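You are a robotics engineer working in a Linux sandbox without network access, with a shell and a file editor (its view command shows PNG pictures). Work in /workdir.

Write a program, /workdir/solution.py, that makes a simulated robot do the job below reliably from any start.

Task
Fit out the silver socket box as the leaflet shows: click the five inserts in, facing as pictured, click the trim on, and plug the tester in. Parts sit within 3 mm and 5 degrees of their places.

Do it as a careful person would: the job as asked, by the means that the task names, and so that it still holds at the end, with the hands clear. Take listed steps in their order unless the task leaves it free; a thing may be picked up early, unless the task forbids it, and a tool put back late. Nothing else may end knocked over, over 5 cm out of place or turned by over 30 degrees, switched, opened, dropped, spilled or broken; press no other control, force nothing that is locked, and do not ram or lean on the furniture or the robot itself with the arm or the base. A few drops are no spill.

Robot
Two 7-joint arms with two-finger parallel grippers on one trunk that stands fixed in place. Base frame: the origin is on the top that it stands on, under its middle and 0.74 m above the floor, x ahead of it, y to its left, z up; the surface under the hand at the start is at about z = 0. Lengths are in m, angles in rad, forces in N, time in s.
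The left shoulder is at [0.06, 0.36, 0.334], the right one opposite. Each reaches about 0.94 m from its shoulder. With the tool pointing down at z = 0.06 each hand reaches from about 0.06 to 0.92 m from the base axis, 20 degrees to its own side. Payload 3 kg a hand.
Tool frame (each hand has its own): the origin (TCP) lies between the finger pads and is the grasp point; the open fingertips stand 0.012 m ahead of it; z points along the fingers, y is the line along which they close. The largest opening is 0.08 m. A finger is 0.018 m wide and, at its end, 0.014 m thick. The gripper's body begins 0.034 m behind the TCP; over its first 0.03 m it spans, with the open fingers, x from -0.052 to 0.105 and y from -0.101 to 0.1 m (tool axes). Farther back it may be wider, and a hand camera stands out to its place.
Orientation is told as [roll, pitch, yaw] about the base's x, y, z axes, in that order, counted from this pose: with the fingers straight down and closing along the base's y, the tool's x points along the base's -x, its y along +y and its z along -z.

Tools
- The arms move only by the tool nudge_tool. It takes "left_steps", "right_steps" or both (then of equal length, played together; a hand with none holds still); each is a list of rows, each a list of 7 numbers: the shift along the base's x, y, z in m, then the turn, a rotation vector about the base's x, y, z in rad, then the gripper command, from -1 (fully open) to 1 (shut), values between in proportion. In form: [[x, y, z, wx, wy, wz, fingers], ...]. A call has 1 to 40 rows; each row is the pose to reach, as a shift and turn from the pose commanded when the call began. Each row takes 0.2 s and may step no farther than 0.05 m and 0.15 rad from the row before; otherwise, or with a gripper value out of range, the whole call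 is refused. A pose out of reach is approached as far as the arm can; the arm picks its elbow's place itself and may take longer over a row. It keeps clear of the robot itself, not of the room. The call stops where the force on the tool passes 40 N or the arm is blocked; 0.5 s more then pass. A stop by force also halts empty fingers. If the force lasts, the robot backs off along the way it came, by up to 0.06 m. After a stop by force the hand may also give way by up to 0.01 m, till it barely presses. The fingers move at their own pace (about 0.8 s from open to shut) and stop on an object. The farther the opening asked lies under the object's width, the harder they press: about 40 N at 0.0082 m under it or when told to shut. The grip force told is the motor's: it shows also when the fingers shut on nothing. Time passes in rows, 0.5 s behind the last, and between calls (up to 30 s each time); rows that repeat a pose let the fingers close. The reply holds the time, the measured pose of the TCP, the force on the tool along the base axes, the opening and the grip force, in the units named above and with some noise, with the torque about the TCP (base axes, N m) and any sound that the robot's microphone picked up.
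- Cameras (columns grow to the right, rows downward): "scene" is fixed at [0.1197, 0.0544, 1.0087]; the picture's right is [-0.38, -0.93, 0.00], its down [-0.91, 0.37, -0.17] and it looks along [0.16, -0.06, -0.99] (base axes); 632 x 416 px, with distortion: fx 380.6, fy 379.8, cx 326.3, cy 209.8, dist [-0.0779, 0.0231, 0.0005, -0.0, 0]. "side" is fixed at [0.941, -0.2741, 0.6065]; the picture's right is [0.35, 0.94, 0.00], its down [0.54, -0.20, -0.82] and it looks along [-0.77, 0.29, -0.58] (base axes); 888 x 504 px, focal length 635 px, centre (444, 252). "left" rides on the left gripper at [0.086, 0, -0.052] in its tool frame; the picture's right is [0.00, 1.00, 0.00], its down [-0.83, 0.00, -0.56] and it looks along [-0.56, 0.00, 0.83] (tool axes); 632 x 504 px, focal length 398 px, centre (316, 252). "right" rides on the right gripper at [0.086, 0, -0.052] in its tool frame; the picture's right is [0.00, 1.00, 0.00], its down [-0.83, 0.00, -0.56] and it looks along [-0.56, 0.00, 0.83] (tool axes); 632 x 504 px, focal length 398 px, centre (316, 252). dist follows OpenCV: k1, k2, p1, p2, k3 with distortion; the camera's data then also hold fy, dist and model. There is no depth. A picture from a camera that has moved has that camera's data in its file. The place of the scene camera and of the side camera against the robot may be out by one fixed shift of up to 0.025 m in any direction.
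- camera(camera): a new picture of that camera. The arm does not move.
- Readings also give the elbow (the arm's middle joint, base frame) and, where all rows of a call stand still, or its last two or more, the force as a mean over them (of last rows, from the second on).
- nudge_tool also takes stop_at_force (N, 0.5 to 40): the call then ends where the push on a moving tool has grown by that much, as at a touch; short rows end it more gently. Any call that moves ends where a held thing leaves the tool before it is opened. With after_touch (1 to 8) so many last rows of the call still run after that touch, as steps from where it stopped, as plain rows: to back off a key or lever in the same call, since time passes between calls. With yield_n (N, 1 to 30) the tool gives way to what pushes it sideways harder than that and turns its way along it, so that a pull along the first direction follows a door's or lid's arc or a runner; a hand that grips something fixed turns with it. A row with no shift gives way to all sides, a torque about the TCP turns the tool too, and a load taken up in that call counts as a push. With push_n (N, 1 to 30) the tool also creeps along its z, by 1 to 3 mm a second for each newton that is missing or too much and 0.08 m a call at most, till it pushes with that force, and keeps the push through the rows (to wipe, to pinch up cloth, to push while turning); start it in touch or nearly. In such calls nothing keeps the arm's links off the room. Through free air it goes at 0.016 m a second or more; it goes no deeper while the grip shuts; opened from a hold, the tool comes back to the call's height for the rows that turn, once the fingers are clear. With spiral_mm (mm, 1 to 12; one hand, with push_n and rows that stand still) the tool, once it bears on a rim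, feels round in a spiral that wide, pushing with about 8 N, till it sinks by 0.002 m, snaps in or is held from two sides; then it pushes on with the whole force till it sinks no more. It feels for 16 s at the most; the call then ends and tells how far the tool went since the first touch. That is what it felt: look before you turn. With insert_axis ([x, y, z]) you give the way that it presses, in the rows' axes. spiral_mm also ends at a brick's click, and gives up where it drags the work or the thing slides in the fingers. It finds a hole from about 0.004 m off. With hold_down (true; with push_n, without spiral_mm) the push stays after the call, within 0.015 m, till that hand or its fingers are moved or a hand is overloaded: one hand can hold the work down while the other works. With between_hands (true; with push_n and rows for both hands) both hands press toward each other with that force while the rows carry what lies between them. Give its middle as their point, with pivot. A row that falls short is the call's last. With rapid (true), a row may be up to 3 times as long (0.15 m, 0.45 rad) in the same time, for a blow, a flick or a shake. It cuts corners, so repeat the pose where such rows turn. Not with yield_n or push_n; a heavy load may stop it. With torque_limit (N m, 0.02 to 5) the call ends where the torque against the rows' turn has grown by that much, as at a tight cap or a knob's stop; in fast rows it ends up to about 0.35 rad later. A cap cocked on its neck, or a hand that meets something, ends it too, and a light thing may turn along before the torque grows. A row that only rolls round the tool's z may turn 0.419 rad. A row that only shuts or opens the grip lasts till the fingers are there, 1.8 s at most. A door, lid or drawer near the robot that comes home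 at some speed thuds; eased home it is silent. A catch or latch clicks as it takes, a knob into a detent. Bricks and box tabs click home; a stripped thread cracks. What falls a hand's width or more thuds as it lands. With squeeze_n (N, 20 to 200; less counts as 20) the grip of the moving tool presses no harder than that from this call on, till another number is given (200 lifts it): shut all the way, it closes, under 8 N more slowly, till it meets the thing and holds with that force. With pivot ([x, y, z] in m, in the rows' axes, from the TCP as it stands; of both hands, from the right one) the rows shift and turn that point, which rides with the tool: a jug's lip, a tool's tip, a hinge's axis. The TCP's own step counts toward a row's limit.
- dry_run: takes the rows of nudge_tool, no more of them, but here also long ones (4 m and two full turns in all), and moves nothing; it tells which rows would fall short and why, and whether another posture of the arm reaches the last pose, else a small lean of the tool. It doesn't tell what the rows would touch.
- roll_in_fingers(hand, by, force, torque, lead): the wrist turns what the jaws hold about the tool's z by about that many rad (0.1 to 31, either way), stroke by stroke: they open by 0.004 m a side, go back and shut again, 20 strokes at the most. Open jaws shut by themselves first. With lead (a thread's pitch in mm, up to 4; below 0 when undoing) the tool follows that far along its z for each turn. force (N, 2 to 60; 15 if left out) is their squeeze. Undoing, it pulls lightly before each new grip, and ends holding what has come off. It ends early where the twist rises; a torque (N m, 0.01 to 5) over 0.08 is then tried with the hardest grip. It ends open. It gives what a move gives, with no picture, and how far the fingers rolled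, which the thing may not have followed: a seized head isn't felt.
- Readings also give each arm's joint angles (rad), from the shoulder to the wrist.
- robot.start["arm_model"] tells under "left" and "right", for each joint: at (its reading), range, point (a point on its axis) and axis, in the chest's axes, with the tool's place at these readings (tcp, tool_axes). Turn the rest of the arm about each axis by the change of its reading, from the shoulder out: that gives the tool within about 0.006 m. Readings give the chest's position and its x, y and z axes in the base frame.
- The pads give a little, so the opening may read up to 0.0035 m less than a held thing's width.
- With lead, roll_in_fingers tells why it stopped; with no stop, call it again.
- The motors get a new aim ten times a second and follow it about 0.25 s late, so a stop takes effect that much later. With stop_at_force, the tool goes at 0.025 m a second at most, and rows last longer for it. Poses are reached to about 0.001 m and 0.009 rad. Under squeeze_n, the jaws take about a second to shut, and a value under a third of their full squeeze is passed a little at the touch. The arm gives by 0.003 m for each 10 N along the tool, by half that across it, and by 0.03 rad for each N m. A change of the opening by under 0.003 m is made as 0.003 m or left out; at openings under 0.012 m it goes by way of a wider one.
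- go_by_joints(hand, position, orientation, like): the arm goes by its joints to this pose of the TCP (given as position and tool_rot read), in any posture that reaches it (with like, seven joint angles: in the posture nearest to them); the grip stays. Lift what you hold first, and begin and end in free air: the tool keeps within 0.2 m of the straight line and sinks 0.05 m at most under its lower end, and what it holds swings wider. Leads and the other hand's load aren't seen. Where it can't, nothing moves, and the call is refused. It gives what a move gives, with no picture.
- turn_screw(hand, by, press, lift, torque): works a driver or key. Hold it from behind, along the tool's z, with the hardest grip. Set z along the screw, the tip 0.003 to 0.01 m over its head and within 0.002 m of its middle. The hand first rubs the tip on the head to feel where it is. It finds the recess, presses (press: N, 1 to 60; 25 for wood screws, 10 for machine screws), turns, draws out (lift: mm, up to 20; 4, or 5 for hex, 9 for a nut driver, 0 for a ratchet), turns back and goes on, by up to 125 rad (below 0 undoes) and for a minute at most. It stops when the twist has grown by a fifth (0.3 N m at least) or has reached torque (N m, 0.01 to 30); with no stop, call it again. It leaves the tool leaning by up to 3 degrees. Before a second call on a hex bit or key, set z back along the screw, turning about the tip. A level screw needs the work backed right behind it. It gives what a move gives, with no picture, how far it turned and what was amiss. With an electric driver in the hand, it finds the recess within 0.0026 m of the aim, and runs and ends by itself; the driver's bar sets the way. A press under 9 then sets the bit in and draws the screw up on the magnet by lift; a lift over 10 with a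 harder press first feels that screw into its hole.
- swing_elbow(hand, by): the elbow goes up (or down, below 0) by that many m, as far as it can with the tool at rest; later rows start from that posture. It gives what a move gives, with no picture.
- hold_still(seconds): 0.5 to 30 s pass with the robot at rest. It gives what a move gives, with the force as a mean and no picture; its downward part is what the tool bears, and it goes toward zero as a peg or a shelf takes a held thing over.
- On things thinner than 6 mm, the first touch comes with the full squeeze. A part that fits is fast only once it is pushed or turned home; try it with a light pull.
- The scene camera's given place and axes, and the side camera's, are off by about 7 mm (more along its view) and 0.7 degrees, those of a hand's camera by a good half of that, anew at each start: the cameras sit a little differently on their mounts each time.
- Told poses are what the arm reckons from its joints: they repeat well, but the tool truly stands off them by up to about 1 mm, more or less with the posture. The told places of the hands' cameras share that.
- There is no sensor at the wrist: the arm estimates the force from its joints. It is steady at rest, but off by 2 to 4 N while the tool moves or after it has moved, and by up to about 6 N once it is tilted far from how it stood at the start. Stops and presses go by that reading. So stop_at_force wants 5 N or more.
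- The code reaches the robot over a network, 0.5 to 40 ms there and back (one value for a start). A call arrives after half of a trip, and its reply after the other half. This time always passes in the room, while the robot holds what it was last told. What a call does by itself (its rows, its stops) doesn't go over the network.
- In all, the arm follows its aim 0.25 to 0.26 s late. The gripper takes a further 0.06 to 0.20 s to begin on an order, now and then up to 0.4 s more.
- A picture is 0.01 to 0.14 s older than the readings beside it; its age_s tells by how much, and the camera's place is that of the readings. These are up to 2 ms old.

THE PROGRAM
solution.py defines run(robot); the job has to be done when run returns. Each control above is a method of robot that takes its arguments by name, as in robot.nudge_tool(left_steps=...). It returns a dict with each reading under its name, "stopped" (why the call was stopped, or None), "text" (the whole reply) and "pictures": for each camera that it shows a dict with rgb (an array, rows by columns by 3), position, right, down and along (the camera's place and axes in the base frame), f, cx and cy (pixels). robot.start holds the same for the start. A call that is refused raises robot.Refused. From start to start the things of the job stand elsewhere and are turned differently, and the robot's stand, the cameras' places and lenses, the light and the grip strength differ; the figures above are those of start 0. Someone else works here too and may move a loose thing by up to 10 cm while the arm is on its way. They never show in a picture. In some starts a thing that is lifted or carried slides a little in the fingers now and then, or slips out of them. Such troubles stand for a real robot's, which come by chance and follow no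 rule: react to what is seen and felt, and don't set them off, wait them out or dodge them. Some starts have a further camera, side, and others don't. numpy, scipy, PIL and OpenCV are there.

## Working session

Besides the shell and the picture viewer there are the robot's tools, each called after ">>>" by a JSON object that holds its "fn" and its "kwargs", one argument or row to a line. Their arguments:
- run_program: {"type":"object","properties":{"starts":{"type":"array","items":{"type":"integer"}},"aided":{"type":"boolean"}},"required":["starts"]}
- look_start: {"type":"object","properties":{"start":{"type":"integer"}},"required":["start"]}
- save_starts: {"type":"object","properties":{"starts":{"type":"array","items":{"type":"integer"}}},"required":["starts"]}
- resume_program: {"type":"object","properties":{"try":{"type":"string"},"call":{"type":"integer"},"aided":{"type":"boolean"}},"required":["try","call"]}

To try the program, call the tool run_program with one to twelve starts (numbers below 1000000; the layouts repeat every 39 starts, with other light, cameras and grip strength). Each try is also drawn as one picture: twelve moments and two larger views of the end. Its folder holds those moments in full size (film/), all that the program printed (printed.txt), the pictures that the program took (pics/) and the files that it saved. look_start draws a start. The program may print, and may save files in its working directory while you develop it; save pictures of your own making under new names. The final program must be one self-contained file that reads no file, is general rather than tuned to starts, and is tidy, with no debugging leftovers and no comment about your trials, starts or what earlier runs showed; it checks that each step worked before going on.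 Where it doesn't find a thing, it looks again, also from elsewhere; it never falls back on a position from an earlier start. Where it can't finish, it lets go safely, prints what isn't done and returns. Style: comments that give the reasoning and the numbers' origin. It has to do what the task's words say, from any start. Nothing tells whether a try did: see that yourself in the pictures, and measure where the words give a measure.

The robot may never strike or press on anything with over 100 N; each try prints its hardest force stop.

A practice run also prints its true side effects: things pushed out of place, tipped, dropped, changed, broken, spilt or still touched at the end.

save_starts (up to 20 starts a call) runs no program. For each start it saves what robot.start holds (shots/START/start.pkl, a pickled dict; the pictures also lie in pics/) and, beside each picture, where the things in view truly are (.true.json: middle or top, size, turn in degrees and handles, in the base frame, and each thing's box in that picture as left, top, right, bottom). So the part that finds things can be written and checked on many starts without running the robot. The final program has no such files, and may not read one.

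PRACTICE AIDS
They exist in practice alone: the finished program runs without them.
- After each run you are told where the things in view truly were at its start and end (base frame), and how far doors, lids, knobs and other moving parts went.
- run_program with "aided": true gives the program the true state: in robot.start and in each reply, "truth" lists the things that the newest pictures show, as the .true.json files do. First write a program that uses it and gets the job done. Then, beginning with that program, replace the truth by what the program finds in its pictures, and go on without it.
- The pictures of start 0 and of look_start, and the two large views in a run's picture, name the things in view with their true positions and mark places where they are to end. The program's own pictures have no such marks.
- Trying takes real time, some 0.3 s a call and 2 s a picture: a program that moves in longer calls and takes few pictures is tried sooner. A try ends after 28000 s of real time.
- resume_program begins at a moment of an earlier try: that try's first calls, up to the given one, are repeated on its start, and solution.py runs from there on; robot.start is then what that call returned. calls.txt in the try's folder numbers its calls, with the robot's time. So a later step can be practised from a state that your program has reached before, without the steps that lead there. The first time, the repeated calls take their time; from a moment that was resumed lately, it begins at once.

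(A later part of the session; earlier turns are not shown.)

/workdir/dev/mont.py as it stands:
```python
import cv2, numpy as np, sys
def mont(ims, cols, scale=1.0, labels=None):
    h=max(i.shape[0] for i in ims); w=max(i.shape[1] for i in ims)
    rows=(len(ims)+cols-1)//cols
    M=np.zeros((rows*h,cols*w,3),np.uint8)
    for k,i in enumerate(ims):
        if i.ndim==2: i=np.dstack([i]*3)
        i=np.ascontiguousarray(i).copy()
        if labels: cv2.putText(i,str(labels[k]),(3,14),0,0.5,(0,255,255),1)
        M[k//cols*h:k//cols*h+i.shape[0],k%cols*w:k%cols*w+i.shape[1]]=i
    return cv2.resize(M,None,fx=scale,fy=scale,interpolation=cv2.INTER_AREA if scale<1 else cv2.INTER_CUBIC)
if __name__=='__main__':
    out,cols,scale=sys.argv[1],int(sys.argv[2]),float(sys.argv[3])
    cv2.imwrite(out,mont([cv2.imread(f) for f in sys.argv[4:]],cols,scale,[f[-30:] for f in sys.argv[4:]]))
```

View /workdir/v/a.png

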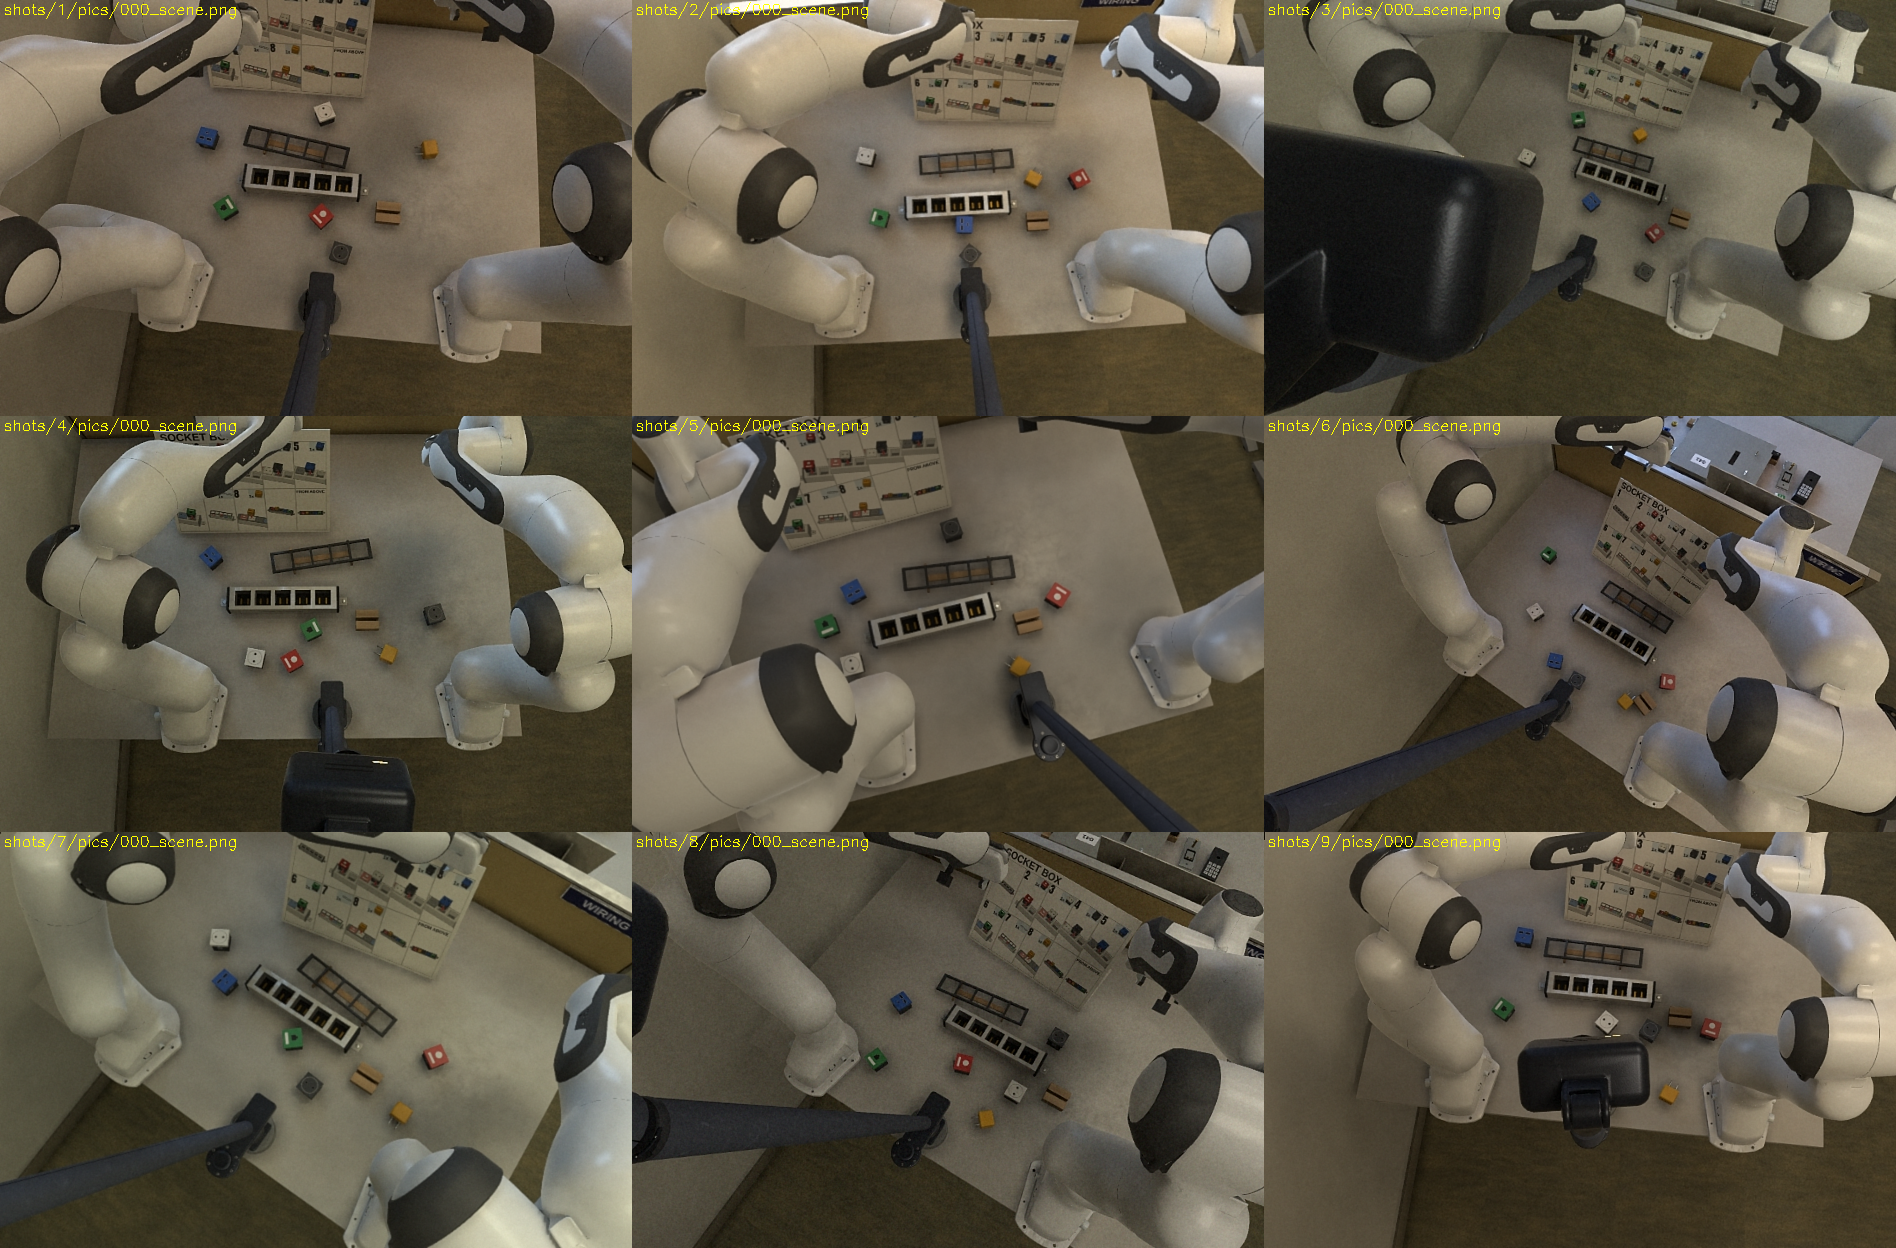

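```bash
cd /workdir && cat > dev/common.py <<'E'
import json,pickle,glob,numpy as np,cv2,sys
sys.path.insert(0,'/workdir/dev'); sys.path.insert(0,'/workdir')
from mont import mont
def truth(s):
    T={}
    for f in glob.glob(f'/workdir/shots/{s}/pics/*.true.json'):
        for t in json.load(open(f))['things']: T[t['name']]=t
    return T
def start(s): return pickle.load(open(f'/workdir/shots/{s}/start.pkl','rb'))
def loadpic(png):
    d=json.load(open(png[:-4]+'.json'))
    for k in ('position','right','down','along','dist'):
        if k in d: d[k]=np.array(d[k],float)
    d['rgb']=cv2.imread(png)[:,:,::-1].copy()
    return d
def proj(p,P):
    P=np.asarray(P,float)-p['position']
    x=P@p['right'];y=P@p['down'];z=np.maximum(P@p['along'],1e-4)
    x=x/z;y=y/z
    if 'dist' in p:
        k1,k2,p1,p2,k3=p['dist'];r=x*x+y*y;g=1+k1*r+k2*r*r+k3*r**3
        x,y=x*g+2*p1*x*y+p2*(r+2*x*x),y*g+p1*(r+2*y*y)+2*p2*x*y
    return np.stack([p['cx']+p['f']*x,p['cy']+p.get('fy',p['f'])*y],-1)
def rect(p,o,u,v,w,h,res):
    a,b=np.meshgrid((np.arange(int(w/res))+.5)*res-w/2,(np.arange(int(h/res))+.5)*res-h/2)
    P=np.array(o)+a[...,None]*np.array(u)+b[...,None]*np.array(v)
    m=proj(p,P).astype(np.float32)
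    return cv2.remap(p['rgb'],m[...,0],m[...,1],cv2.INTER_CUBIC)
E
cd dev; python3 - <<'E'
from common import *
im=np.full((900,1200,3),255,np.uint8)
col={'red':(0,0,255),'white':(180,180,180),'black s':(0,0,0),'blue':(255,0,0),'green':(0,160,0),'yellow':(0,200,255),'tester stand':(40,90,150),'black trim':(90,0,90),'socket box leaf':(200,200,0)}
def px(x,y): return (int(600-y*1000),int(800-x*1000))
for x in np.arange(0,.8,.1): cv2.line(im,px(x,-.6),px(x,.6),(230,230,230))
for y in np.arange(-.6,.6,.1): cv2.line(im,px(-.1,y),px(.8,y),(230,230,230))
names=set()
for s in range(28):
    T=truth(s); names|=set(T)
    print(s,[ (n.split()[-1],T[n]['centre'][:2],T[n]['yaw'],T[n]['tilt']) for n in T if 'tester' in n or 'box leaf' in n], len([n for n in T if 'insert' in n]))
    for n,t in T.items():
        for k,c in col.items():
            if n.startswith(k):
                x,y,_=t['centre'];a=np.radians(t['yaw']);R=np.array([[np.cos(a),-np.sin(a)],[np.sin(a),np.cos(a)]])
                pts=[px(*(np.array([x,y])+R@(np.array(q)*t['size'][:2])/2)) for q in [(1,1),(1,-1),(-1,-1),(-1,1)]]
                cv2.polylines(im,[np.array(pts)],True,c)
                if 'insert' in n or 'yellow' in n: cv2.putText(im,str(s),(px(x,y)[0]-8,px(x,y)[1]+4),0,.4,c)
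for y in (-.36,.36): cv2.circle(im,px(.06,y),70,(0,0,0),2)
cv2.circle(im,px(0,0),40,(0,0,0),2)
cv2.imwrite('../v/a.png',im); print(names)
ims=[]
for s in range(12):
    ims.append(cv2.imread(f'../shots/{s}/pics/000_left.png')[::-1,::-1])
cv2.imwrite('../v/b.png',mont(ims,4,0.75))
E
```

```text
0 [('tester', [0.187, 0.076], 76.0, 90), ('leaflet', [0.631, 0.033], -104.0, 0), ('stand', [0.245, -0.245], -90.0, 0)] 5
1 [('tester', [0.421, -0.231], 12.0, 90), ('leaflet', [0.654, 0.149], -89.0, 0)] 5
2 [('tester', [0.322, -0.198], -122.0, 90), ('leaflet', [0.601, -0.079], -95.0, 0)] 5
3 [('tester', [0.491, -0.031], -38.0, 90), ('leaflet', [0.65, 0.047], -87.0, 0), ('stand', [0.245, -0.245], -90.0, 0)] 5
4 [('tester', [0.156, -0.139], -24.0, 90), ('leaflet', [0.595, 0.21], -90.0, 0), ('stand', [0.245, -0.095], -90.0, 0)] 5
5 [('tester', [0.101, 0.011], -46.0, 90), ('leaflet', [0.614, 0.274], -88.0, 0)] 5
6 [('tester', [0.138, -0.176], -103.0, 90), ('leaflet', [0.606, -0.004], -96.0, 0)] 5
7 [('tester', [0.21, -0.252], 87.0, 90), ('leaflet', [0.605, 0.075], -80.0, 0)] 5
8 [('tester', [0.09, -0.108], 39.0, 90), ('leaflet', [0.639, -0.001], -98.0, 0), ('stand', [0.245, -0.245], -90.0, 0)] 5
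9 [('tester', [0.041, -0.181], -113.0, 90), ('leaflet', [0.583, -0.07], -96.0, 0), ('stand', [0.245, -0.195], -90.0, 0)] 5
10 [('tester', [0.356, -0.352], -161.0, 90), ('leaflet', [0.64, -0.178], -95.0, 0), ('stand', [0.245, -0.345], -90.0, 0)] 5
11 [('tester', [0.294, -0.209], -177.0, 77), ('leaflet', [0.621, 0.002], -96.0, 0)] 5
12 [('tester', [0.167, 0.194], -74.0, 90), ('leaflet', [0.579, 0.161], -95.0, 0)] 5
13 [('tester', [0.328, -0.039], 147.0, 90), ('leaflet', [0.633, 0.13], -90.0, 0)] 5
14 [('tester', [0.153, 0.054], 73.0, 90), ('leaflet', [0.624, -0.127], -80.0, 0), ('stand', [0.245, -0.245], -90.0, 0)] 5
15 [('tester', [0.156, -0.045], -55.0, 90), ('leaflet', [0.642, -0.042], -92.0, 0), ('stand', [0.245, -0.245], -90.0, 0)] 5
16 [('tester', [0.293, -0.253], 141.0, 90), ('leaflet', [0.594, 0.074], -93.0, 0)] 5
17 [('tester', [0.194, 0.025], 76.0, 90), ('leaflet', [0.6, 0.004], -91.0, 0), ('stand', [0.245, -0.245], -90.0, 0)] 5
18 [('tester', [0.16, -0.098], -108.0, 90), ('leaflet', [0.661, 0.024], -85.0, 0), ('stand', [0.245, -0.145], -90.0, 0)] 5
19 [('tester', [0.134, -0.136], -37.0, 90), ('leaflet', [0.617, 0.116], -91.0, 0)] 5
20 [('tester', [0.261, -0.46], 167.0, 90), ('leaflet', [0.569, 0.057], -88.0, 0), ('stand', [0.245, -0.245], -90.0, 0)] 5
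21 [('tester', [0.337, -0.24], -31.0, 90), ('leaflet', [0.622, 0.031], -85.0, 0), ('stand', [0.195, -0.195], -90.0, 0)] 5
22 [('tester', [0.245, 0.027], -21.0, 90), ('leaflet', [0.668, 0.18], -97.0, 0), ('stand', [0.245, -0.095], -90.0, 0)] 5
23 [('tester', [0.457, 0.019], -54.0, 90), ('leaflet', [0.606, -0.025], -92.0, 0)] 5
24 [('tester', [0.234, -0.124], -166.0, 90), ('leaflet', [0.682, 0.059], -87.0, 0), ('stand', [0.245, -0.245], -90.0, 0)] 5
25 [('tester', [0.203, 0.037], 97.0, 90), ('leaflet', [0.635, 0.226], -94.0, 0)] 5
26 [('tester', [0.241, -0.331], 137.0, 90), ('leaflet', [0.647, 0.003], -87.0, 0), ('stand', [0.245, -0.145], -90.0, 0)] 5
27 [('tester', [0.25, -0.296], -31.0, 31), ('leaflet', [0.646, -0.124], -99.0, 0), ('stand', [0.245, -0.345], -90.0, 0)] 5
{'black socket insert', 'green network insert', 'white socket insert', 'socket box leaflet', 'trim rest', 'tester stand', 'black trim frame', 'yellow socket tester', 'red breaker insert', 'blue charger insert', 'keypad lock leaflet'}
```

View /workdir/v/a.png

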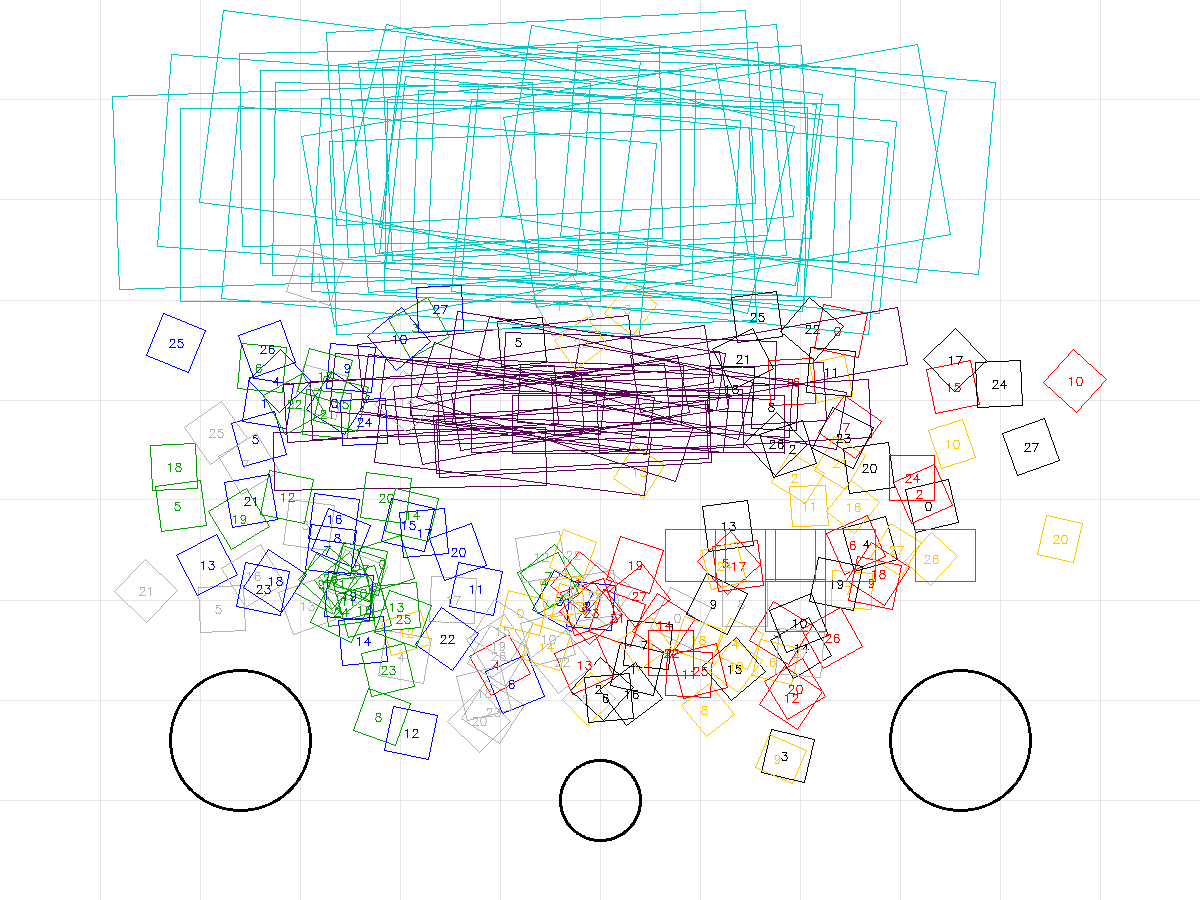

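View /workdir/v/b.png

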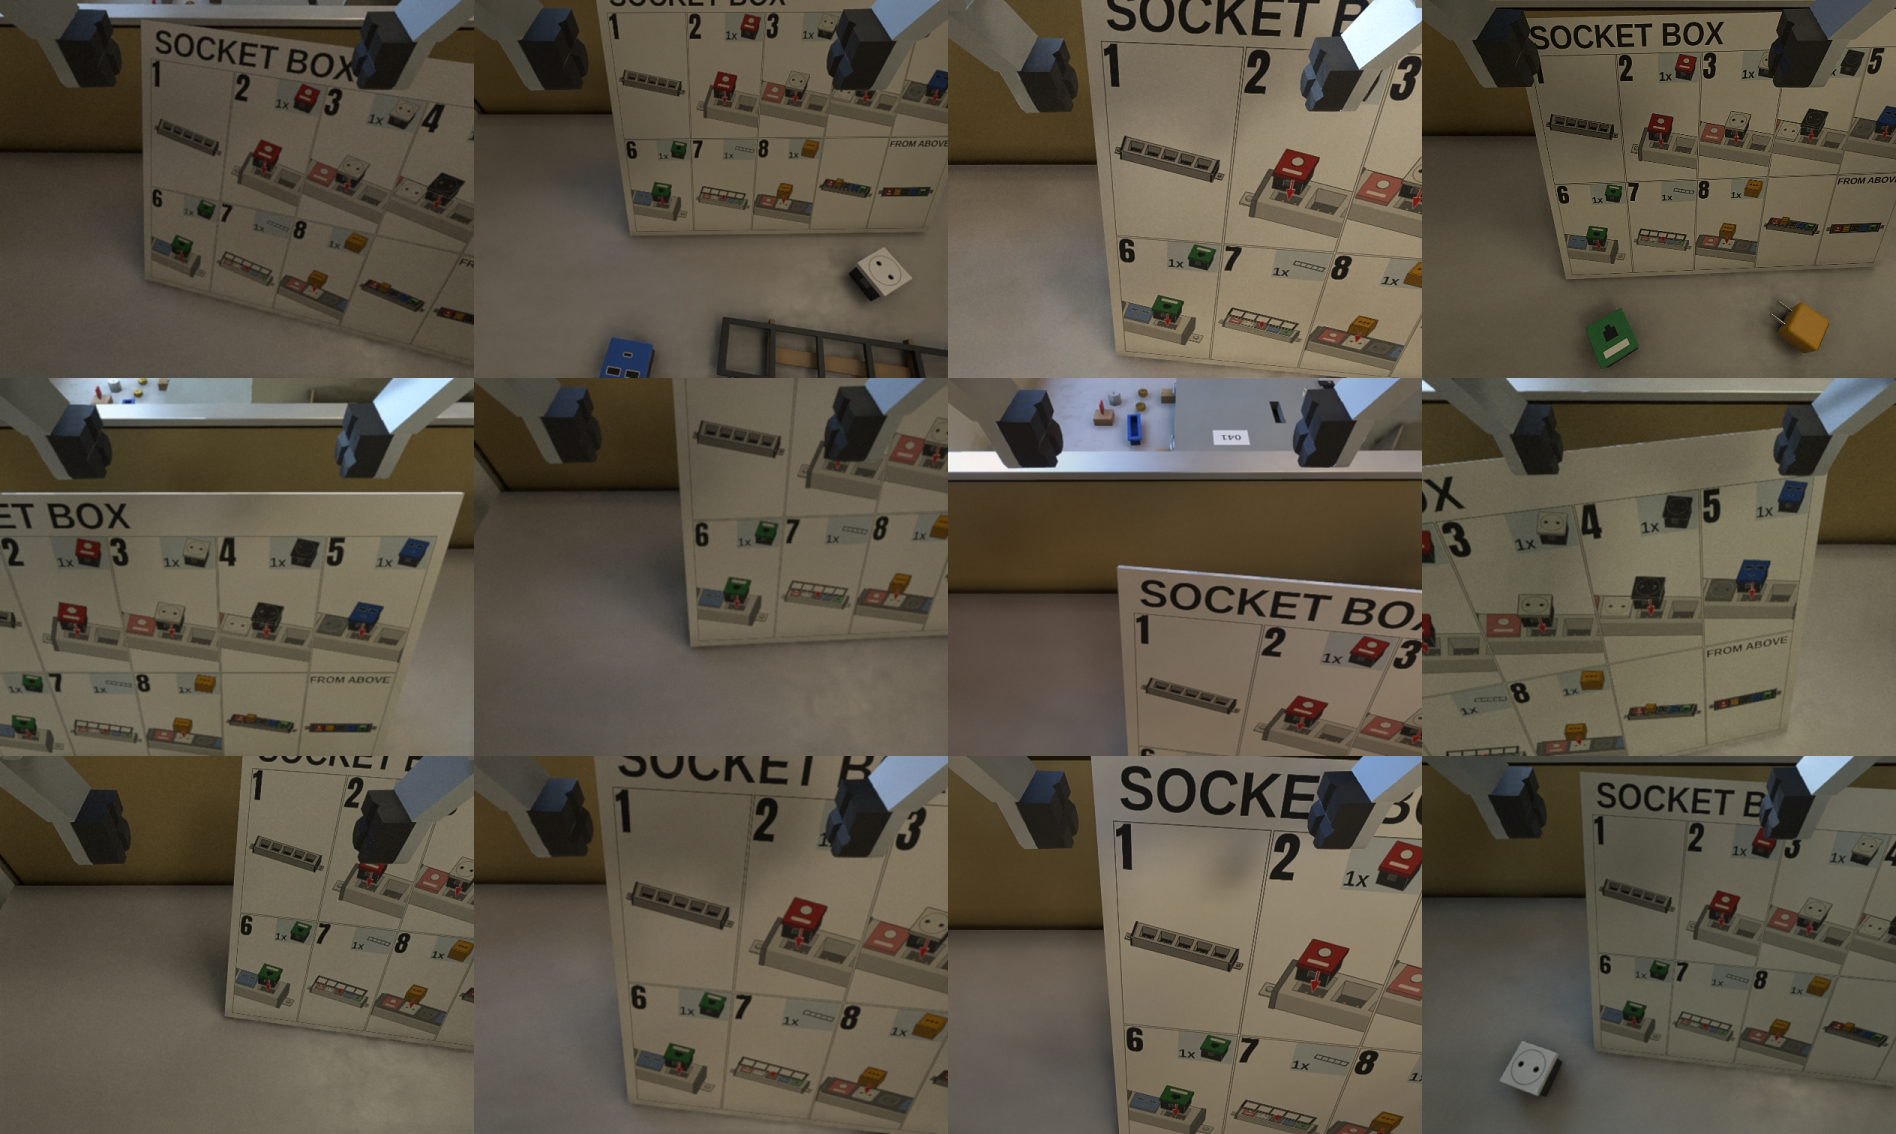

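```bash
cd /workdir && cat > dev/base0.py <<'E'
import numpy as np, cv2, pickle
from scipy.spatial.transform import Rotation as Rot
DOWN=np.diag([-1.,1.,-1.])
def Rz(a): return Rot.from_rotvec([0,0,a]).as_matrix()
def Ry(a): return Rot.from_rotvec([0,a,0]).as_matrix()
def Rx(a): return Rot.from_rotvec([a,0,0]).as_matrix()
rad=np.radians
class B:
    def __init__(s,robot):
        s.r=robot; s.s=robot.start; s.g={'left':-1,'right':-1}
        s.cmd={h:s.pose(h) for h in s.g}
    def pose(s,h):
        return np.array(s.s[h+'_position']),Rot.from_euler('xyz',s.s[h+'_tool_rot']).as_matrix()@DOWN
    def move(s,h,p=None,R=None,g=None,step=.04,hold=0,verbose=False,**kw):
        p0,R0=s.cmd[h]
        p=p0 if p is None else np.array(p,float); R=R0 if R is None else R
        if g is not None: s.g[h]=g
        w=Rot.from_matrix(R@R0.T).as_rotvec()
        n=int(max(1,np.ceil(np.linalg.norm(p-p0)/step),np.ceil(np.linalg.norm(w)/.14)))
        rows=[[*((p-p0)*k/n),*(w*k/n),s.g[h]] for k in list(range(1,n+1))+[n]*hold]
        s.s=s.r.nudge_tool(**{h+'_steps':[[float(v) for v in r] for r in rows]},**kw)
        q,Q=s.pose(h)
        print(h,'t',s.s['t'],'to',np.round(p,4),'err',np.round((q-p)*1000,1),np.round(Rot.from_matrix(Q@R.T).as_rotvec(),4),'F',s.s[h+'_wrist_force'],'M',s.s[h+'_moment'],'gap',s.s[h+'_finger_gap'],s.s[h+'_grasp_force'],s.s['stopped'],'q',s.s[h+'_joint angles'],list(s.s['pictures']))
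        if verbose: print(s.s['text'],[k for k in s.s])
        s.cmd[h]=(q,Q) if (s.s['stopped'] or 'push_n' in kw or np.linalg.norm(q-p)>.005) else (p,R)
    def view(s,h,target,dist,yaw=0,pitch=0):
        R=Rz(yaw)@Ry(pitch)@DOWN
        c=np.array(target)-dist*(R@[-.5625,0,.8268])
        s.move(h,c-R@[.086,0,-.052],R)
        return s.r.camera(camera=h)
E
cp dev/base0.py solution.py; cat >> solution.py <<'E'
def run(robot):
    b=B(robot)
    b.move('left',[.35,.35,.35],verbose=True)
    b.move('right',[.35,-.2,.34])
    c=np.array([.631,.033,0]);a=rad(-14);f=Rz(a)@[1,0,0];l=Rz(a)@[0,1,0]
    def L(u,v): return c-f*.0965+l*u+v*(f*np.cos(rad(62))+np.array([0,0,1])*np.sin(rad(62)))
    o=b.view('right',L(-.13,.07),.16,a,rad(-10)); print(o['text'],list(o))
    b.view('right',L(0,.07),.16,a,rad(-10))
    b.view('right',L(.13,.07),.16,a,rad(-10))
    b.view('right',L(.1,.19),.16,a,rad(-10))
    b.view('right',L(-.1,.19),.16,a,rad(-10))
    b.view('right',[.35,-.04,.03],.25,0,rad(34))
    b.view('right',[.30,-.12,.04],.17,0,0)
    b.view('right',[.30,.03,.04],.17,0,0)
    b.view('right',[.40,-.12,.02],.17,0,0)
    b.view('right',[.3,-.12,.04],.2,rad(90),0)
    b.view('right',[.245,-.245,.02],.17,rad(90),0)
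    b.view('right',[.245,-.245,.02],.17,rad(45),0)
    b.view('right',[.182,-.081,.04],.16,rad(90),0)
    b.view('right',[.187,.076,.03],.16,rad(90),0)
    b.move('right',[.35,-.3,.3],DOWN)
    b.view('left',[.397,.262,.04],.15,0,0)
    b.view('left',[.236,.214,.04],.15,0,0)
    b.view('left',[.187,.076,.03],.16,rad(-30),0)
    b.view('left',[.187,.076,.03],.16,rad(-150),0)
    b.move('left',[.3,.3,.3],DOWN)
    robot.camera(camera='scene')
E
```

```text
(no output)
```

>>> {"fn": "run_program", "kwargs": {
  "starts": [0],
  "aided": true
}}

```text
start 0: the program ran to its end; ended at 49 s after 41 calls; force stops 0; side effects: none; picture: runs/003_start0/film.png
truly, at the start (base frame, m): red breaker insert middle [0.469, -0.241, 0.019], turned 168.0 degrees; white socket insert middle [0.182, -0.081, 0.019], turned -116.0 degrees; black socket insert middle [0.294, -0.332, 0.019], turned 103.0 degrees; blue charger insert middle [0.397, 0.262, 0.019], turned -123.0 degrees; green network insert middle [0.236, 0.214, 0.019], turned -163.0 degrees; black trim frame middle [0.399, -0.055, 0.016], turned -93.0 degrees; yellow socket tester middle [0.187, 0.076, 0.018], turned 76.0 degrees; socket box leaflet middle [0.631, 0.033, 0.133], turned -104.0 degrees; tester stand middle [0.245, -0.245, 0.013], turned -90.0 degrees; trim rest middle [0.399, -0.055, 0.006], turned -93.0 degrees
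truly, at the end (base frame, m): red breaker insert middle [0.469, -0.241, 0.019], turned 168.0 degrees; white socket insert middle [0.182, -0.081, 0.019], turned -116.0 degrees; black socket insert middle [0.294, -0.332, 0.019], turned 103.0 degrees; blue charger insert middle [0.397, 0.262, 0.019], turned -123.0 degrees; green network insert middle [0.236, 0.214, 0.019], turned -163.0 degrees; black trim frame middle [0.399, -0.055, 0.016], turned -93.0 degrees; yellow socket tester middle [0.187, 0.076, 0.018], turned 76.0 degrees; tester stand middle [0.245, -0.245, 0.013], turned -90.0 degrees; trim rest middle [0.399, -0.055, 0.006], turned -93.0 degrees
 M [0.06, -0.09, 0.09] gap 0.0799 0.0 None q [0.082, 0.185, 0.913, 2.548, -0.307, 0.503, 1.257] []
right t 20.6 to [ 0.3904 -0.12    0.1086] err [-0.3 -0.2  0.1] [0. 0. 0.] F [0.3, -0.4, -1.8] M [0.09, 0.19, 0.16] gap 0.0799 0.1 None q [-0.29, 0.11, 0.871, 2.698, -0.23, 0.38, 0.792] []
right t 23.6 to [ 0.3    -0.1465  0.1534] err [-0.8  0.4  0.3] [-0.     -0.002  -0.0018] F [0.9, 0.5, -1.5] M [0.0, 0.23, 0.24] gap 0.0799 0.1 None q [0.195, -0.38, 0.658, 2.953, 0.457, 0.539, -1.15] []
right t 25.4 to [ 0.245  -0.2546  0.1086] err [24.6 49.5 20.5] [-0.     -0.002  -0.0038] F [0.2, 0.4, -1.2] M [0.16, 0.03, 0.02] gap 0.0799 0.0 None q [-0.326, -1.234, 1.463, 3.035, 1.426, 1.246, -1.782] []
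right t 26.4 to [ 0.2382 -0.2518  0.1086] err [30.6 44.  19. ] [0.0021 0.0047 0.7206] F [1.3, 1.2, -2.2] M [-0.05, 0.17, 0.1] gap 0.0799 0.1 None q [-0.353, -1.635, 1.583, 3.033, 1.59, 1.639, -1.751] []
right t 28.4 to [ 0.182  -0.085   0.1203] err [ 0.8 -0.7  0.4] [-0.003   0.     -0.0058] F [1.0, -0.3, -1.9] M [-0.03, 0.29, 0.05] gap 0.0799 0.0 None q [-0.002, -1.429, 1.574, 2.902, 1.538, 1.435, -1.325] []
right t 30.8 to [0.187  0.072  0.1103] err [0.6 0.2 0.4] [-0.005  -0.003   0.0022] F [1.8, -0.6, -1.8] M [0.03, 0.24, 0.2] gap 0.0799 0.1 None q [-0.466, -0.658, 1.861, 2.48, 1.025, 0.75, -0.99] []
right t 34.5 to [ 0.35 -0.3   0.3 ] err [-0.1  0.3 -0.4] [0.004 0.003 0.002] F [0.1, 0.2, -2.0] M [0.1, 0.14, -0.12] gap 0.0799 0.1 None q [-0.55, -1.023, 0.705, 2.815, 0.618, 1.286, -0.335] []
left t 36.4 to [0.3986 0.262  0.112 ] err [ 0.9 -0.1  0.9] [ 0.002  0.002 -0.   ] F [0.9, 0.6, 0.2] M [-0.06, 0.05, 0.04] gap 0.0799 0.0 None q [0.278, -0.07, 0.005, 2.873, -0.002, 0.34, 0.283] []
left t 39.2 to [0.2376 0.214  0.112 ] err [48.1 14.   0.3] [-0.004 -0.004 -0.   ] F [0.8, 0.3, -0.4] M [0.07, 0.12, -0.15] gap 0.0799 0.1 None q [-0.449, -0.972, 1.47, 3.033, 1.401, 0.986, -0.321] []
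left t 40.8 to [0.1835 0.078  0.1103] err [-1.  -0.1 -0.3] [ 0.0095 -0.0055 -0.0014] F [0.4, -1.1, 1.0] M [0.11, 0.07, -0.05] gap 0.0799 0.1 None q [-0.031, -1.031, 1.571, 2.882, 1.407, 1.051, -0.248] []
left t 45.0 to [0.1905 0.078  0.1103] err [-0.6 -0.1 -0.2] [ 0.0025 -0.0043 -0.    ] F [0.2, -1.0, 0.5] M [0.13, -0.17, -0.04] gap 0.0799 0.0 None q [-0.054, -0.846, 1.541, 2.885, 1.319, 0.88, -2.334] []
left t 49.4 to [0.3 0.3 0.3] err [-1.   0.9 -0.3] [-0.001  0.002 -0.002] F [1.0, -1.0, -0.8] M [-0.05, -0.07, -0.08] gap 0.0799 0.1 None q [-0.75, -1.492, 0.822, 2.887, 0.826, 1.669, -0.564] []
```

```bash
cd /workdir; ls runs/003_start0 runs/003_start0/pics; head -c 5000 runs/003_start0/printed.txt; head -5 runs/003_start0/calls.txt | cut -c1-300; cd dev; python3 - <<'E'
from common import *
fs=sorted(glob.glob('../runs/003_start0/pics/*.png'))
fs=[f for f in fs if '/000' not in f]
ims=[cv2.imread(f)[::-1,::-1] for f in fs]
cv2.imwrite('../v/a.png',mont(ims[:4],2,1.4))
cv2.imwrite('../v/b.png',mont(ims[4:10],3,1))
cv2.imwrite('../v/c.png',mont(ims[10:19],3,1))
E
```

```text
runs/003_start0:
calls.txt
film
film.png
pics
printed.txt
solution.py

runs/003_start0/pics:
000_left.json
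000_left.png
000_right.json
000_right.png
000_scene.json
000_scene.png
000_side.json
000_side.png
005_right.json
005_right.png
007_right.json
007_right.png
009_right.json
009_right.png
011_right.json
011_right.png
014_right.json
014_right.png
016_right.json
016_right.png
018_right.json
018_right.png
021_right.json
021_right.png
023_right.json
023_right.png
026_right.json
026_right.png
028_right.json
028_right.png
030_right.json
030_right.png
032_right.json
032_right.png
035_right.json
035_right.png
039_left.json
039_left.png
041_left.json
041_left.png
043_left.json
043_left.png
046_left.json
046_left.png
048_scene.json
048_scene.png
left t 2.9 to [0.35 0.35 0.35] err [ 0.8 -0.9  0.2] [0. 0. 0.] F [2.4, -1.3, -0.7] M [0.14, 0.1, -0.06] gap 0.0799 0.0 None q [0.164, -0.871, -0.11, 2.761, -0.089, 1.25, 0.12] []
t: 2.9
left_position: [0.3508, 0.3491, 0.3502]
left_tool_rot: [0.0, 0.0, 0.0]
left_wrist_force: [2.4, -1.3, -0.7]
left_moment: [0.14, 0.1, -0.06]
left_finger_gap: 0.0799
left_grasp_force: 0.0
left_joint angles: [0.164, -0.871, -0.11, 2.761, -0.089, 1.25, 0.12]
left_elbow: [-0.125, 0.4001, 0.5999]
right_position: [0.4296, -0.3575, 0.3426]
right_tool_rot: [-0.002, 0.0, 0.0]
right_wrist_force: [0.1, 0.5, -0.4]
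right_moment: [-0.01, 0.03, -0.04]
right_finger_gap: 0.0799
right_grasp_force: 0.0
right_joint angles: [0.019, -0.565, -0.01, 2.594, -0.009, 1.114, 0.014]
right_elbow: [-0.0398, -0.363, 0.6451]
left joints allow a turn about the tool's z of: [4.712, -2.618]
chest position: [0.0, 0.0001, 0.3342]
chest axes: [[1.0, 0.0, 0.0], [0.0, 1.0, 0.0], [0.0, 0.0, 1.0]] ['stopped', 'text', 't', 'left_position', 'left_tool_rot', 'left_wrist_force', 'left_moment', 'left_finger_gap', 'left_grasp_force', 'left_joint angles', 'left_elbow', 'right_position', 'right_tool_rot', 'right_wrist_force', 'right_moment', 'right_finger_gap', 'right_grasp_force', 'right_joint angles', 'right_elbow', "left joints allow a turn about the tool's z of", 'chest position', 'chest axes', 'truth', 'pictures']
right t 4.4 to [ 0.35 -0.2   0.34] err [-1.4  0.1 -0.5] [-0.003 -0.002 -0.002] F [1.2, 0.1, -0.6] M [0.03, 0.12, 0.0] gap 0.0799 0.0 None q [0.216, -0.73, 0.264, 2.693, 0.183, 1.168, 0.344] []
right t 6.7 to [ 0.5205 -0.0734  0.1402] err [-0.5  0.7 -0.2] [-0.0015  0.002   0.    ] F [1.2, -0.4, -1.4] M [0.02, 0.16, 0.06] gap 0.0799 0.1 None q [0.117, 0.286, 0.435, 2.311, -0.518, 0.501, 1.222] []
taken ['stopped', 'text', 'taken', 'truth', 'pictures']
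right t 8.0 to [0.5519 0.0527 0.1402] err [-0.4 -0.3 -0.4] [-0.0035  0.0024 -0.0003] F [0.1, -1.3, -2.9] M [0.29, 0.12, 0.22] gap 0.0799 0.1 None q [0.328, 0.536, 0.415, 1.915, -0.555, 0.703, 1.347] []
right t 9.3 to [0.5834 0.1789 0.1402] err [-0.7  0.1  0.5] [-0.0035  0.0024 -0.0003] F [1.3, -1.4, -1.0] M [0.25, -0.02, 0.2] gap 0.0799 0.0 None q [0.55, 0.852, 0.384, 1.356, -0.543, 0.956, 1.358] []
right t 10.6 to [0.6308 0.1361 0.2461] err [-0.7 -0.6 -0.3] [0.0004 0.0015 0.0013] F [0.2, 0.1, -2.2] M [0.07, 0.17, 0.07] gap 0.0799 0.0 None q [0.443, 0.735, 0.435, 1.293, -0.485, 1.114, 1.211] []
right t 12.9 to [ 0.5824 -0.0579  0.2461] err [0.1 0.8 0.3] [-0.0001 -0.0005  0.0003] F [-0.3, 0.9, -1.4] M [0.12, 0.12, 0.12] gap 0.0799 0.0 None q [0.113, 0.23, 0.452, 2.061, -0.323, 0.775, 1.012] []
right t 15.4 to [ 0.3912 -0.04    0.1888] err [-0.  -0.3  0.2] [-0.0017  0.0016 -0.0019] F [0.5, 0.1, -0.8] M [0.25, 0.02, 0.15] gap 0.0799 0.1 None q [-0.003, 0.271, 0.66, 2.168, 0.208, 1.241, 0.567] []
right t 17.0 to [ 0.2904 -0.12    0.1286] err [-0.1 -0.2 -0.3] [ 0.004 -0.002  0.002] F [1.6, 0.7, -1.9] M [0.1, 0.31, 0.13] gap 0.0799 0.1 None q [0.136, -0.241, 0.785, 2.925, 0.431, 0.419, 0.508] []
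right t 18.3 to [0.2904 0.03   0.1286] err [ 0.  -0.1 -0.1] [-0.003  0.002  0.002] F [0.1, 0.1, -0.9] M [0.06, -0.09, 0.09] gap 0.0799 0.0 None q [0.082, 0.185, 0.913, 2.548, -0.307, 0.503, 1.257] []
right t 20.6 to [ 0.3904 -0.12    0.1086] err [-0.3 -0.2  0.1] [0. 0. 0.] F [0.3, -0.4, -1.8] M [0.09, 0.19, 0.16] gap 0.0799 0.1 None q [-0.29, 0.11, 0.871, 2.698, -0.23, 0.38, 0.792] []
right t 23.6 to [ 0.3    -0.1465  0.1534] err [-0.8  0.4  0.3] [-0.     -0.002  -0.0018] F [0.9, 0.5, -1.5] M [0.0, 0.23, 0.24] gap 0.0799 0.1 None q [0.195, -0.38, 0.658, 2.953, 0.457, 0.539, -1.15] []
right t 25.4 to [ 0.245  -0.2546  0.1086] err [24.6 49.5 20.5] [-0.     -0.002  -0.0038] F [0.2, 0.4, -1.2] M [0.16, 0.03, 0.02] gap 0.0799 0.0 None q [-0.326, -1.234, 1.463, 3.035, 1.426, 1.246, -1.782] []
right t 26.4 to [ 0.2382 -0.2518  0.1086] err [30.6 44.  19. ] [0.0021 0.0047 0.7206] F [1.3, 1.2, -2.2] M [-0.05, 0.17, 0.1] gap 0.0799 0.1 None q [-0.353, -1.635, 1.583, 3.033, 1.59, 1.639, -1.751] []
right t 28.4 to [ 0.182  -0.085   0.1203] err [ 0.8 -0.7  0.4] [-0.003   0.     -0.0058] F [1.0, -0.3, -1.9] M [-0.03, 0.29, 0.05] gap 0.0799 0.0 None q [-0.002, -1.429, 1.574, 2.902, 1.538, 1.435, -1.325] []
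right t 30.8 to [0.187  0.072  0.1103] err [0.6 0.2 0.4] [-0.005  -0.003   0.0022] F [1.8, -0.6, -1.8] M [0.03, 0.24, 0.2] gap 0.0799 0.1 None q [-0.466, -0.658, 1.861, 2.48, 1.025, 0.75, -0.99] []
right t 34.5 to [ 0.35 -0.3   0.3 ] err [-0.1  0.3 -0.4] [0.004 0.003 0.002] F [0.1, 0.2, -2.0] M [0.1, 0.14, -0.12] gap 0.0799 0.1 None q [-0.55, -1.023, 0.705, 2.815, 0.618, 1.286, -0.335] []
left t 36.4 to [0.3986 0.262  0.112 ] err [ 0.9 -0.1  0.9] [ 0.002  0.002 -0.   ] F [0.9, 0.6, 0.2] M [-0.06, 0.05, 0.04] gap 0.0799 0.0 None q [0.278, -0.07, 0.005, 2.873, -0.002, 0.34, 0.283] []
left t 39.2 to [0.2376 0.214  0.112 ] err [48.1 14.   0.3] [-0.004 -0.004 -0.   ] F [0.8, 0.3, -0.4] M [0.07, 0.12, -0.15] gap 0.0799 0.1 None q [-0.449, -0.972, 1.471 2.9 s nudge_tool
2 4.4 s nudge_tool
3 6.7 s nudge_tool
4 6.7 s camera
5 8.0 s nudge_tool
```

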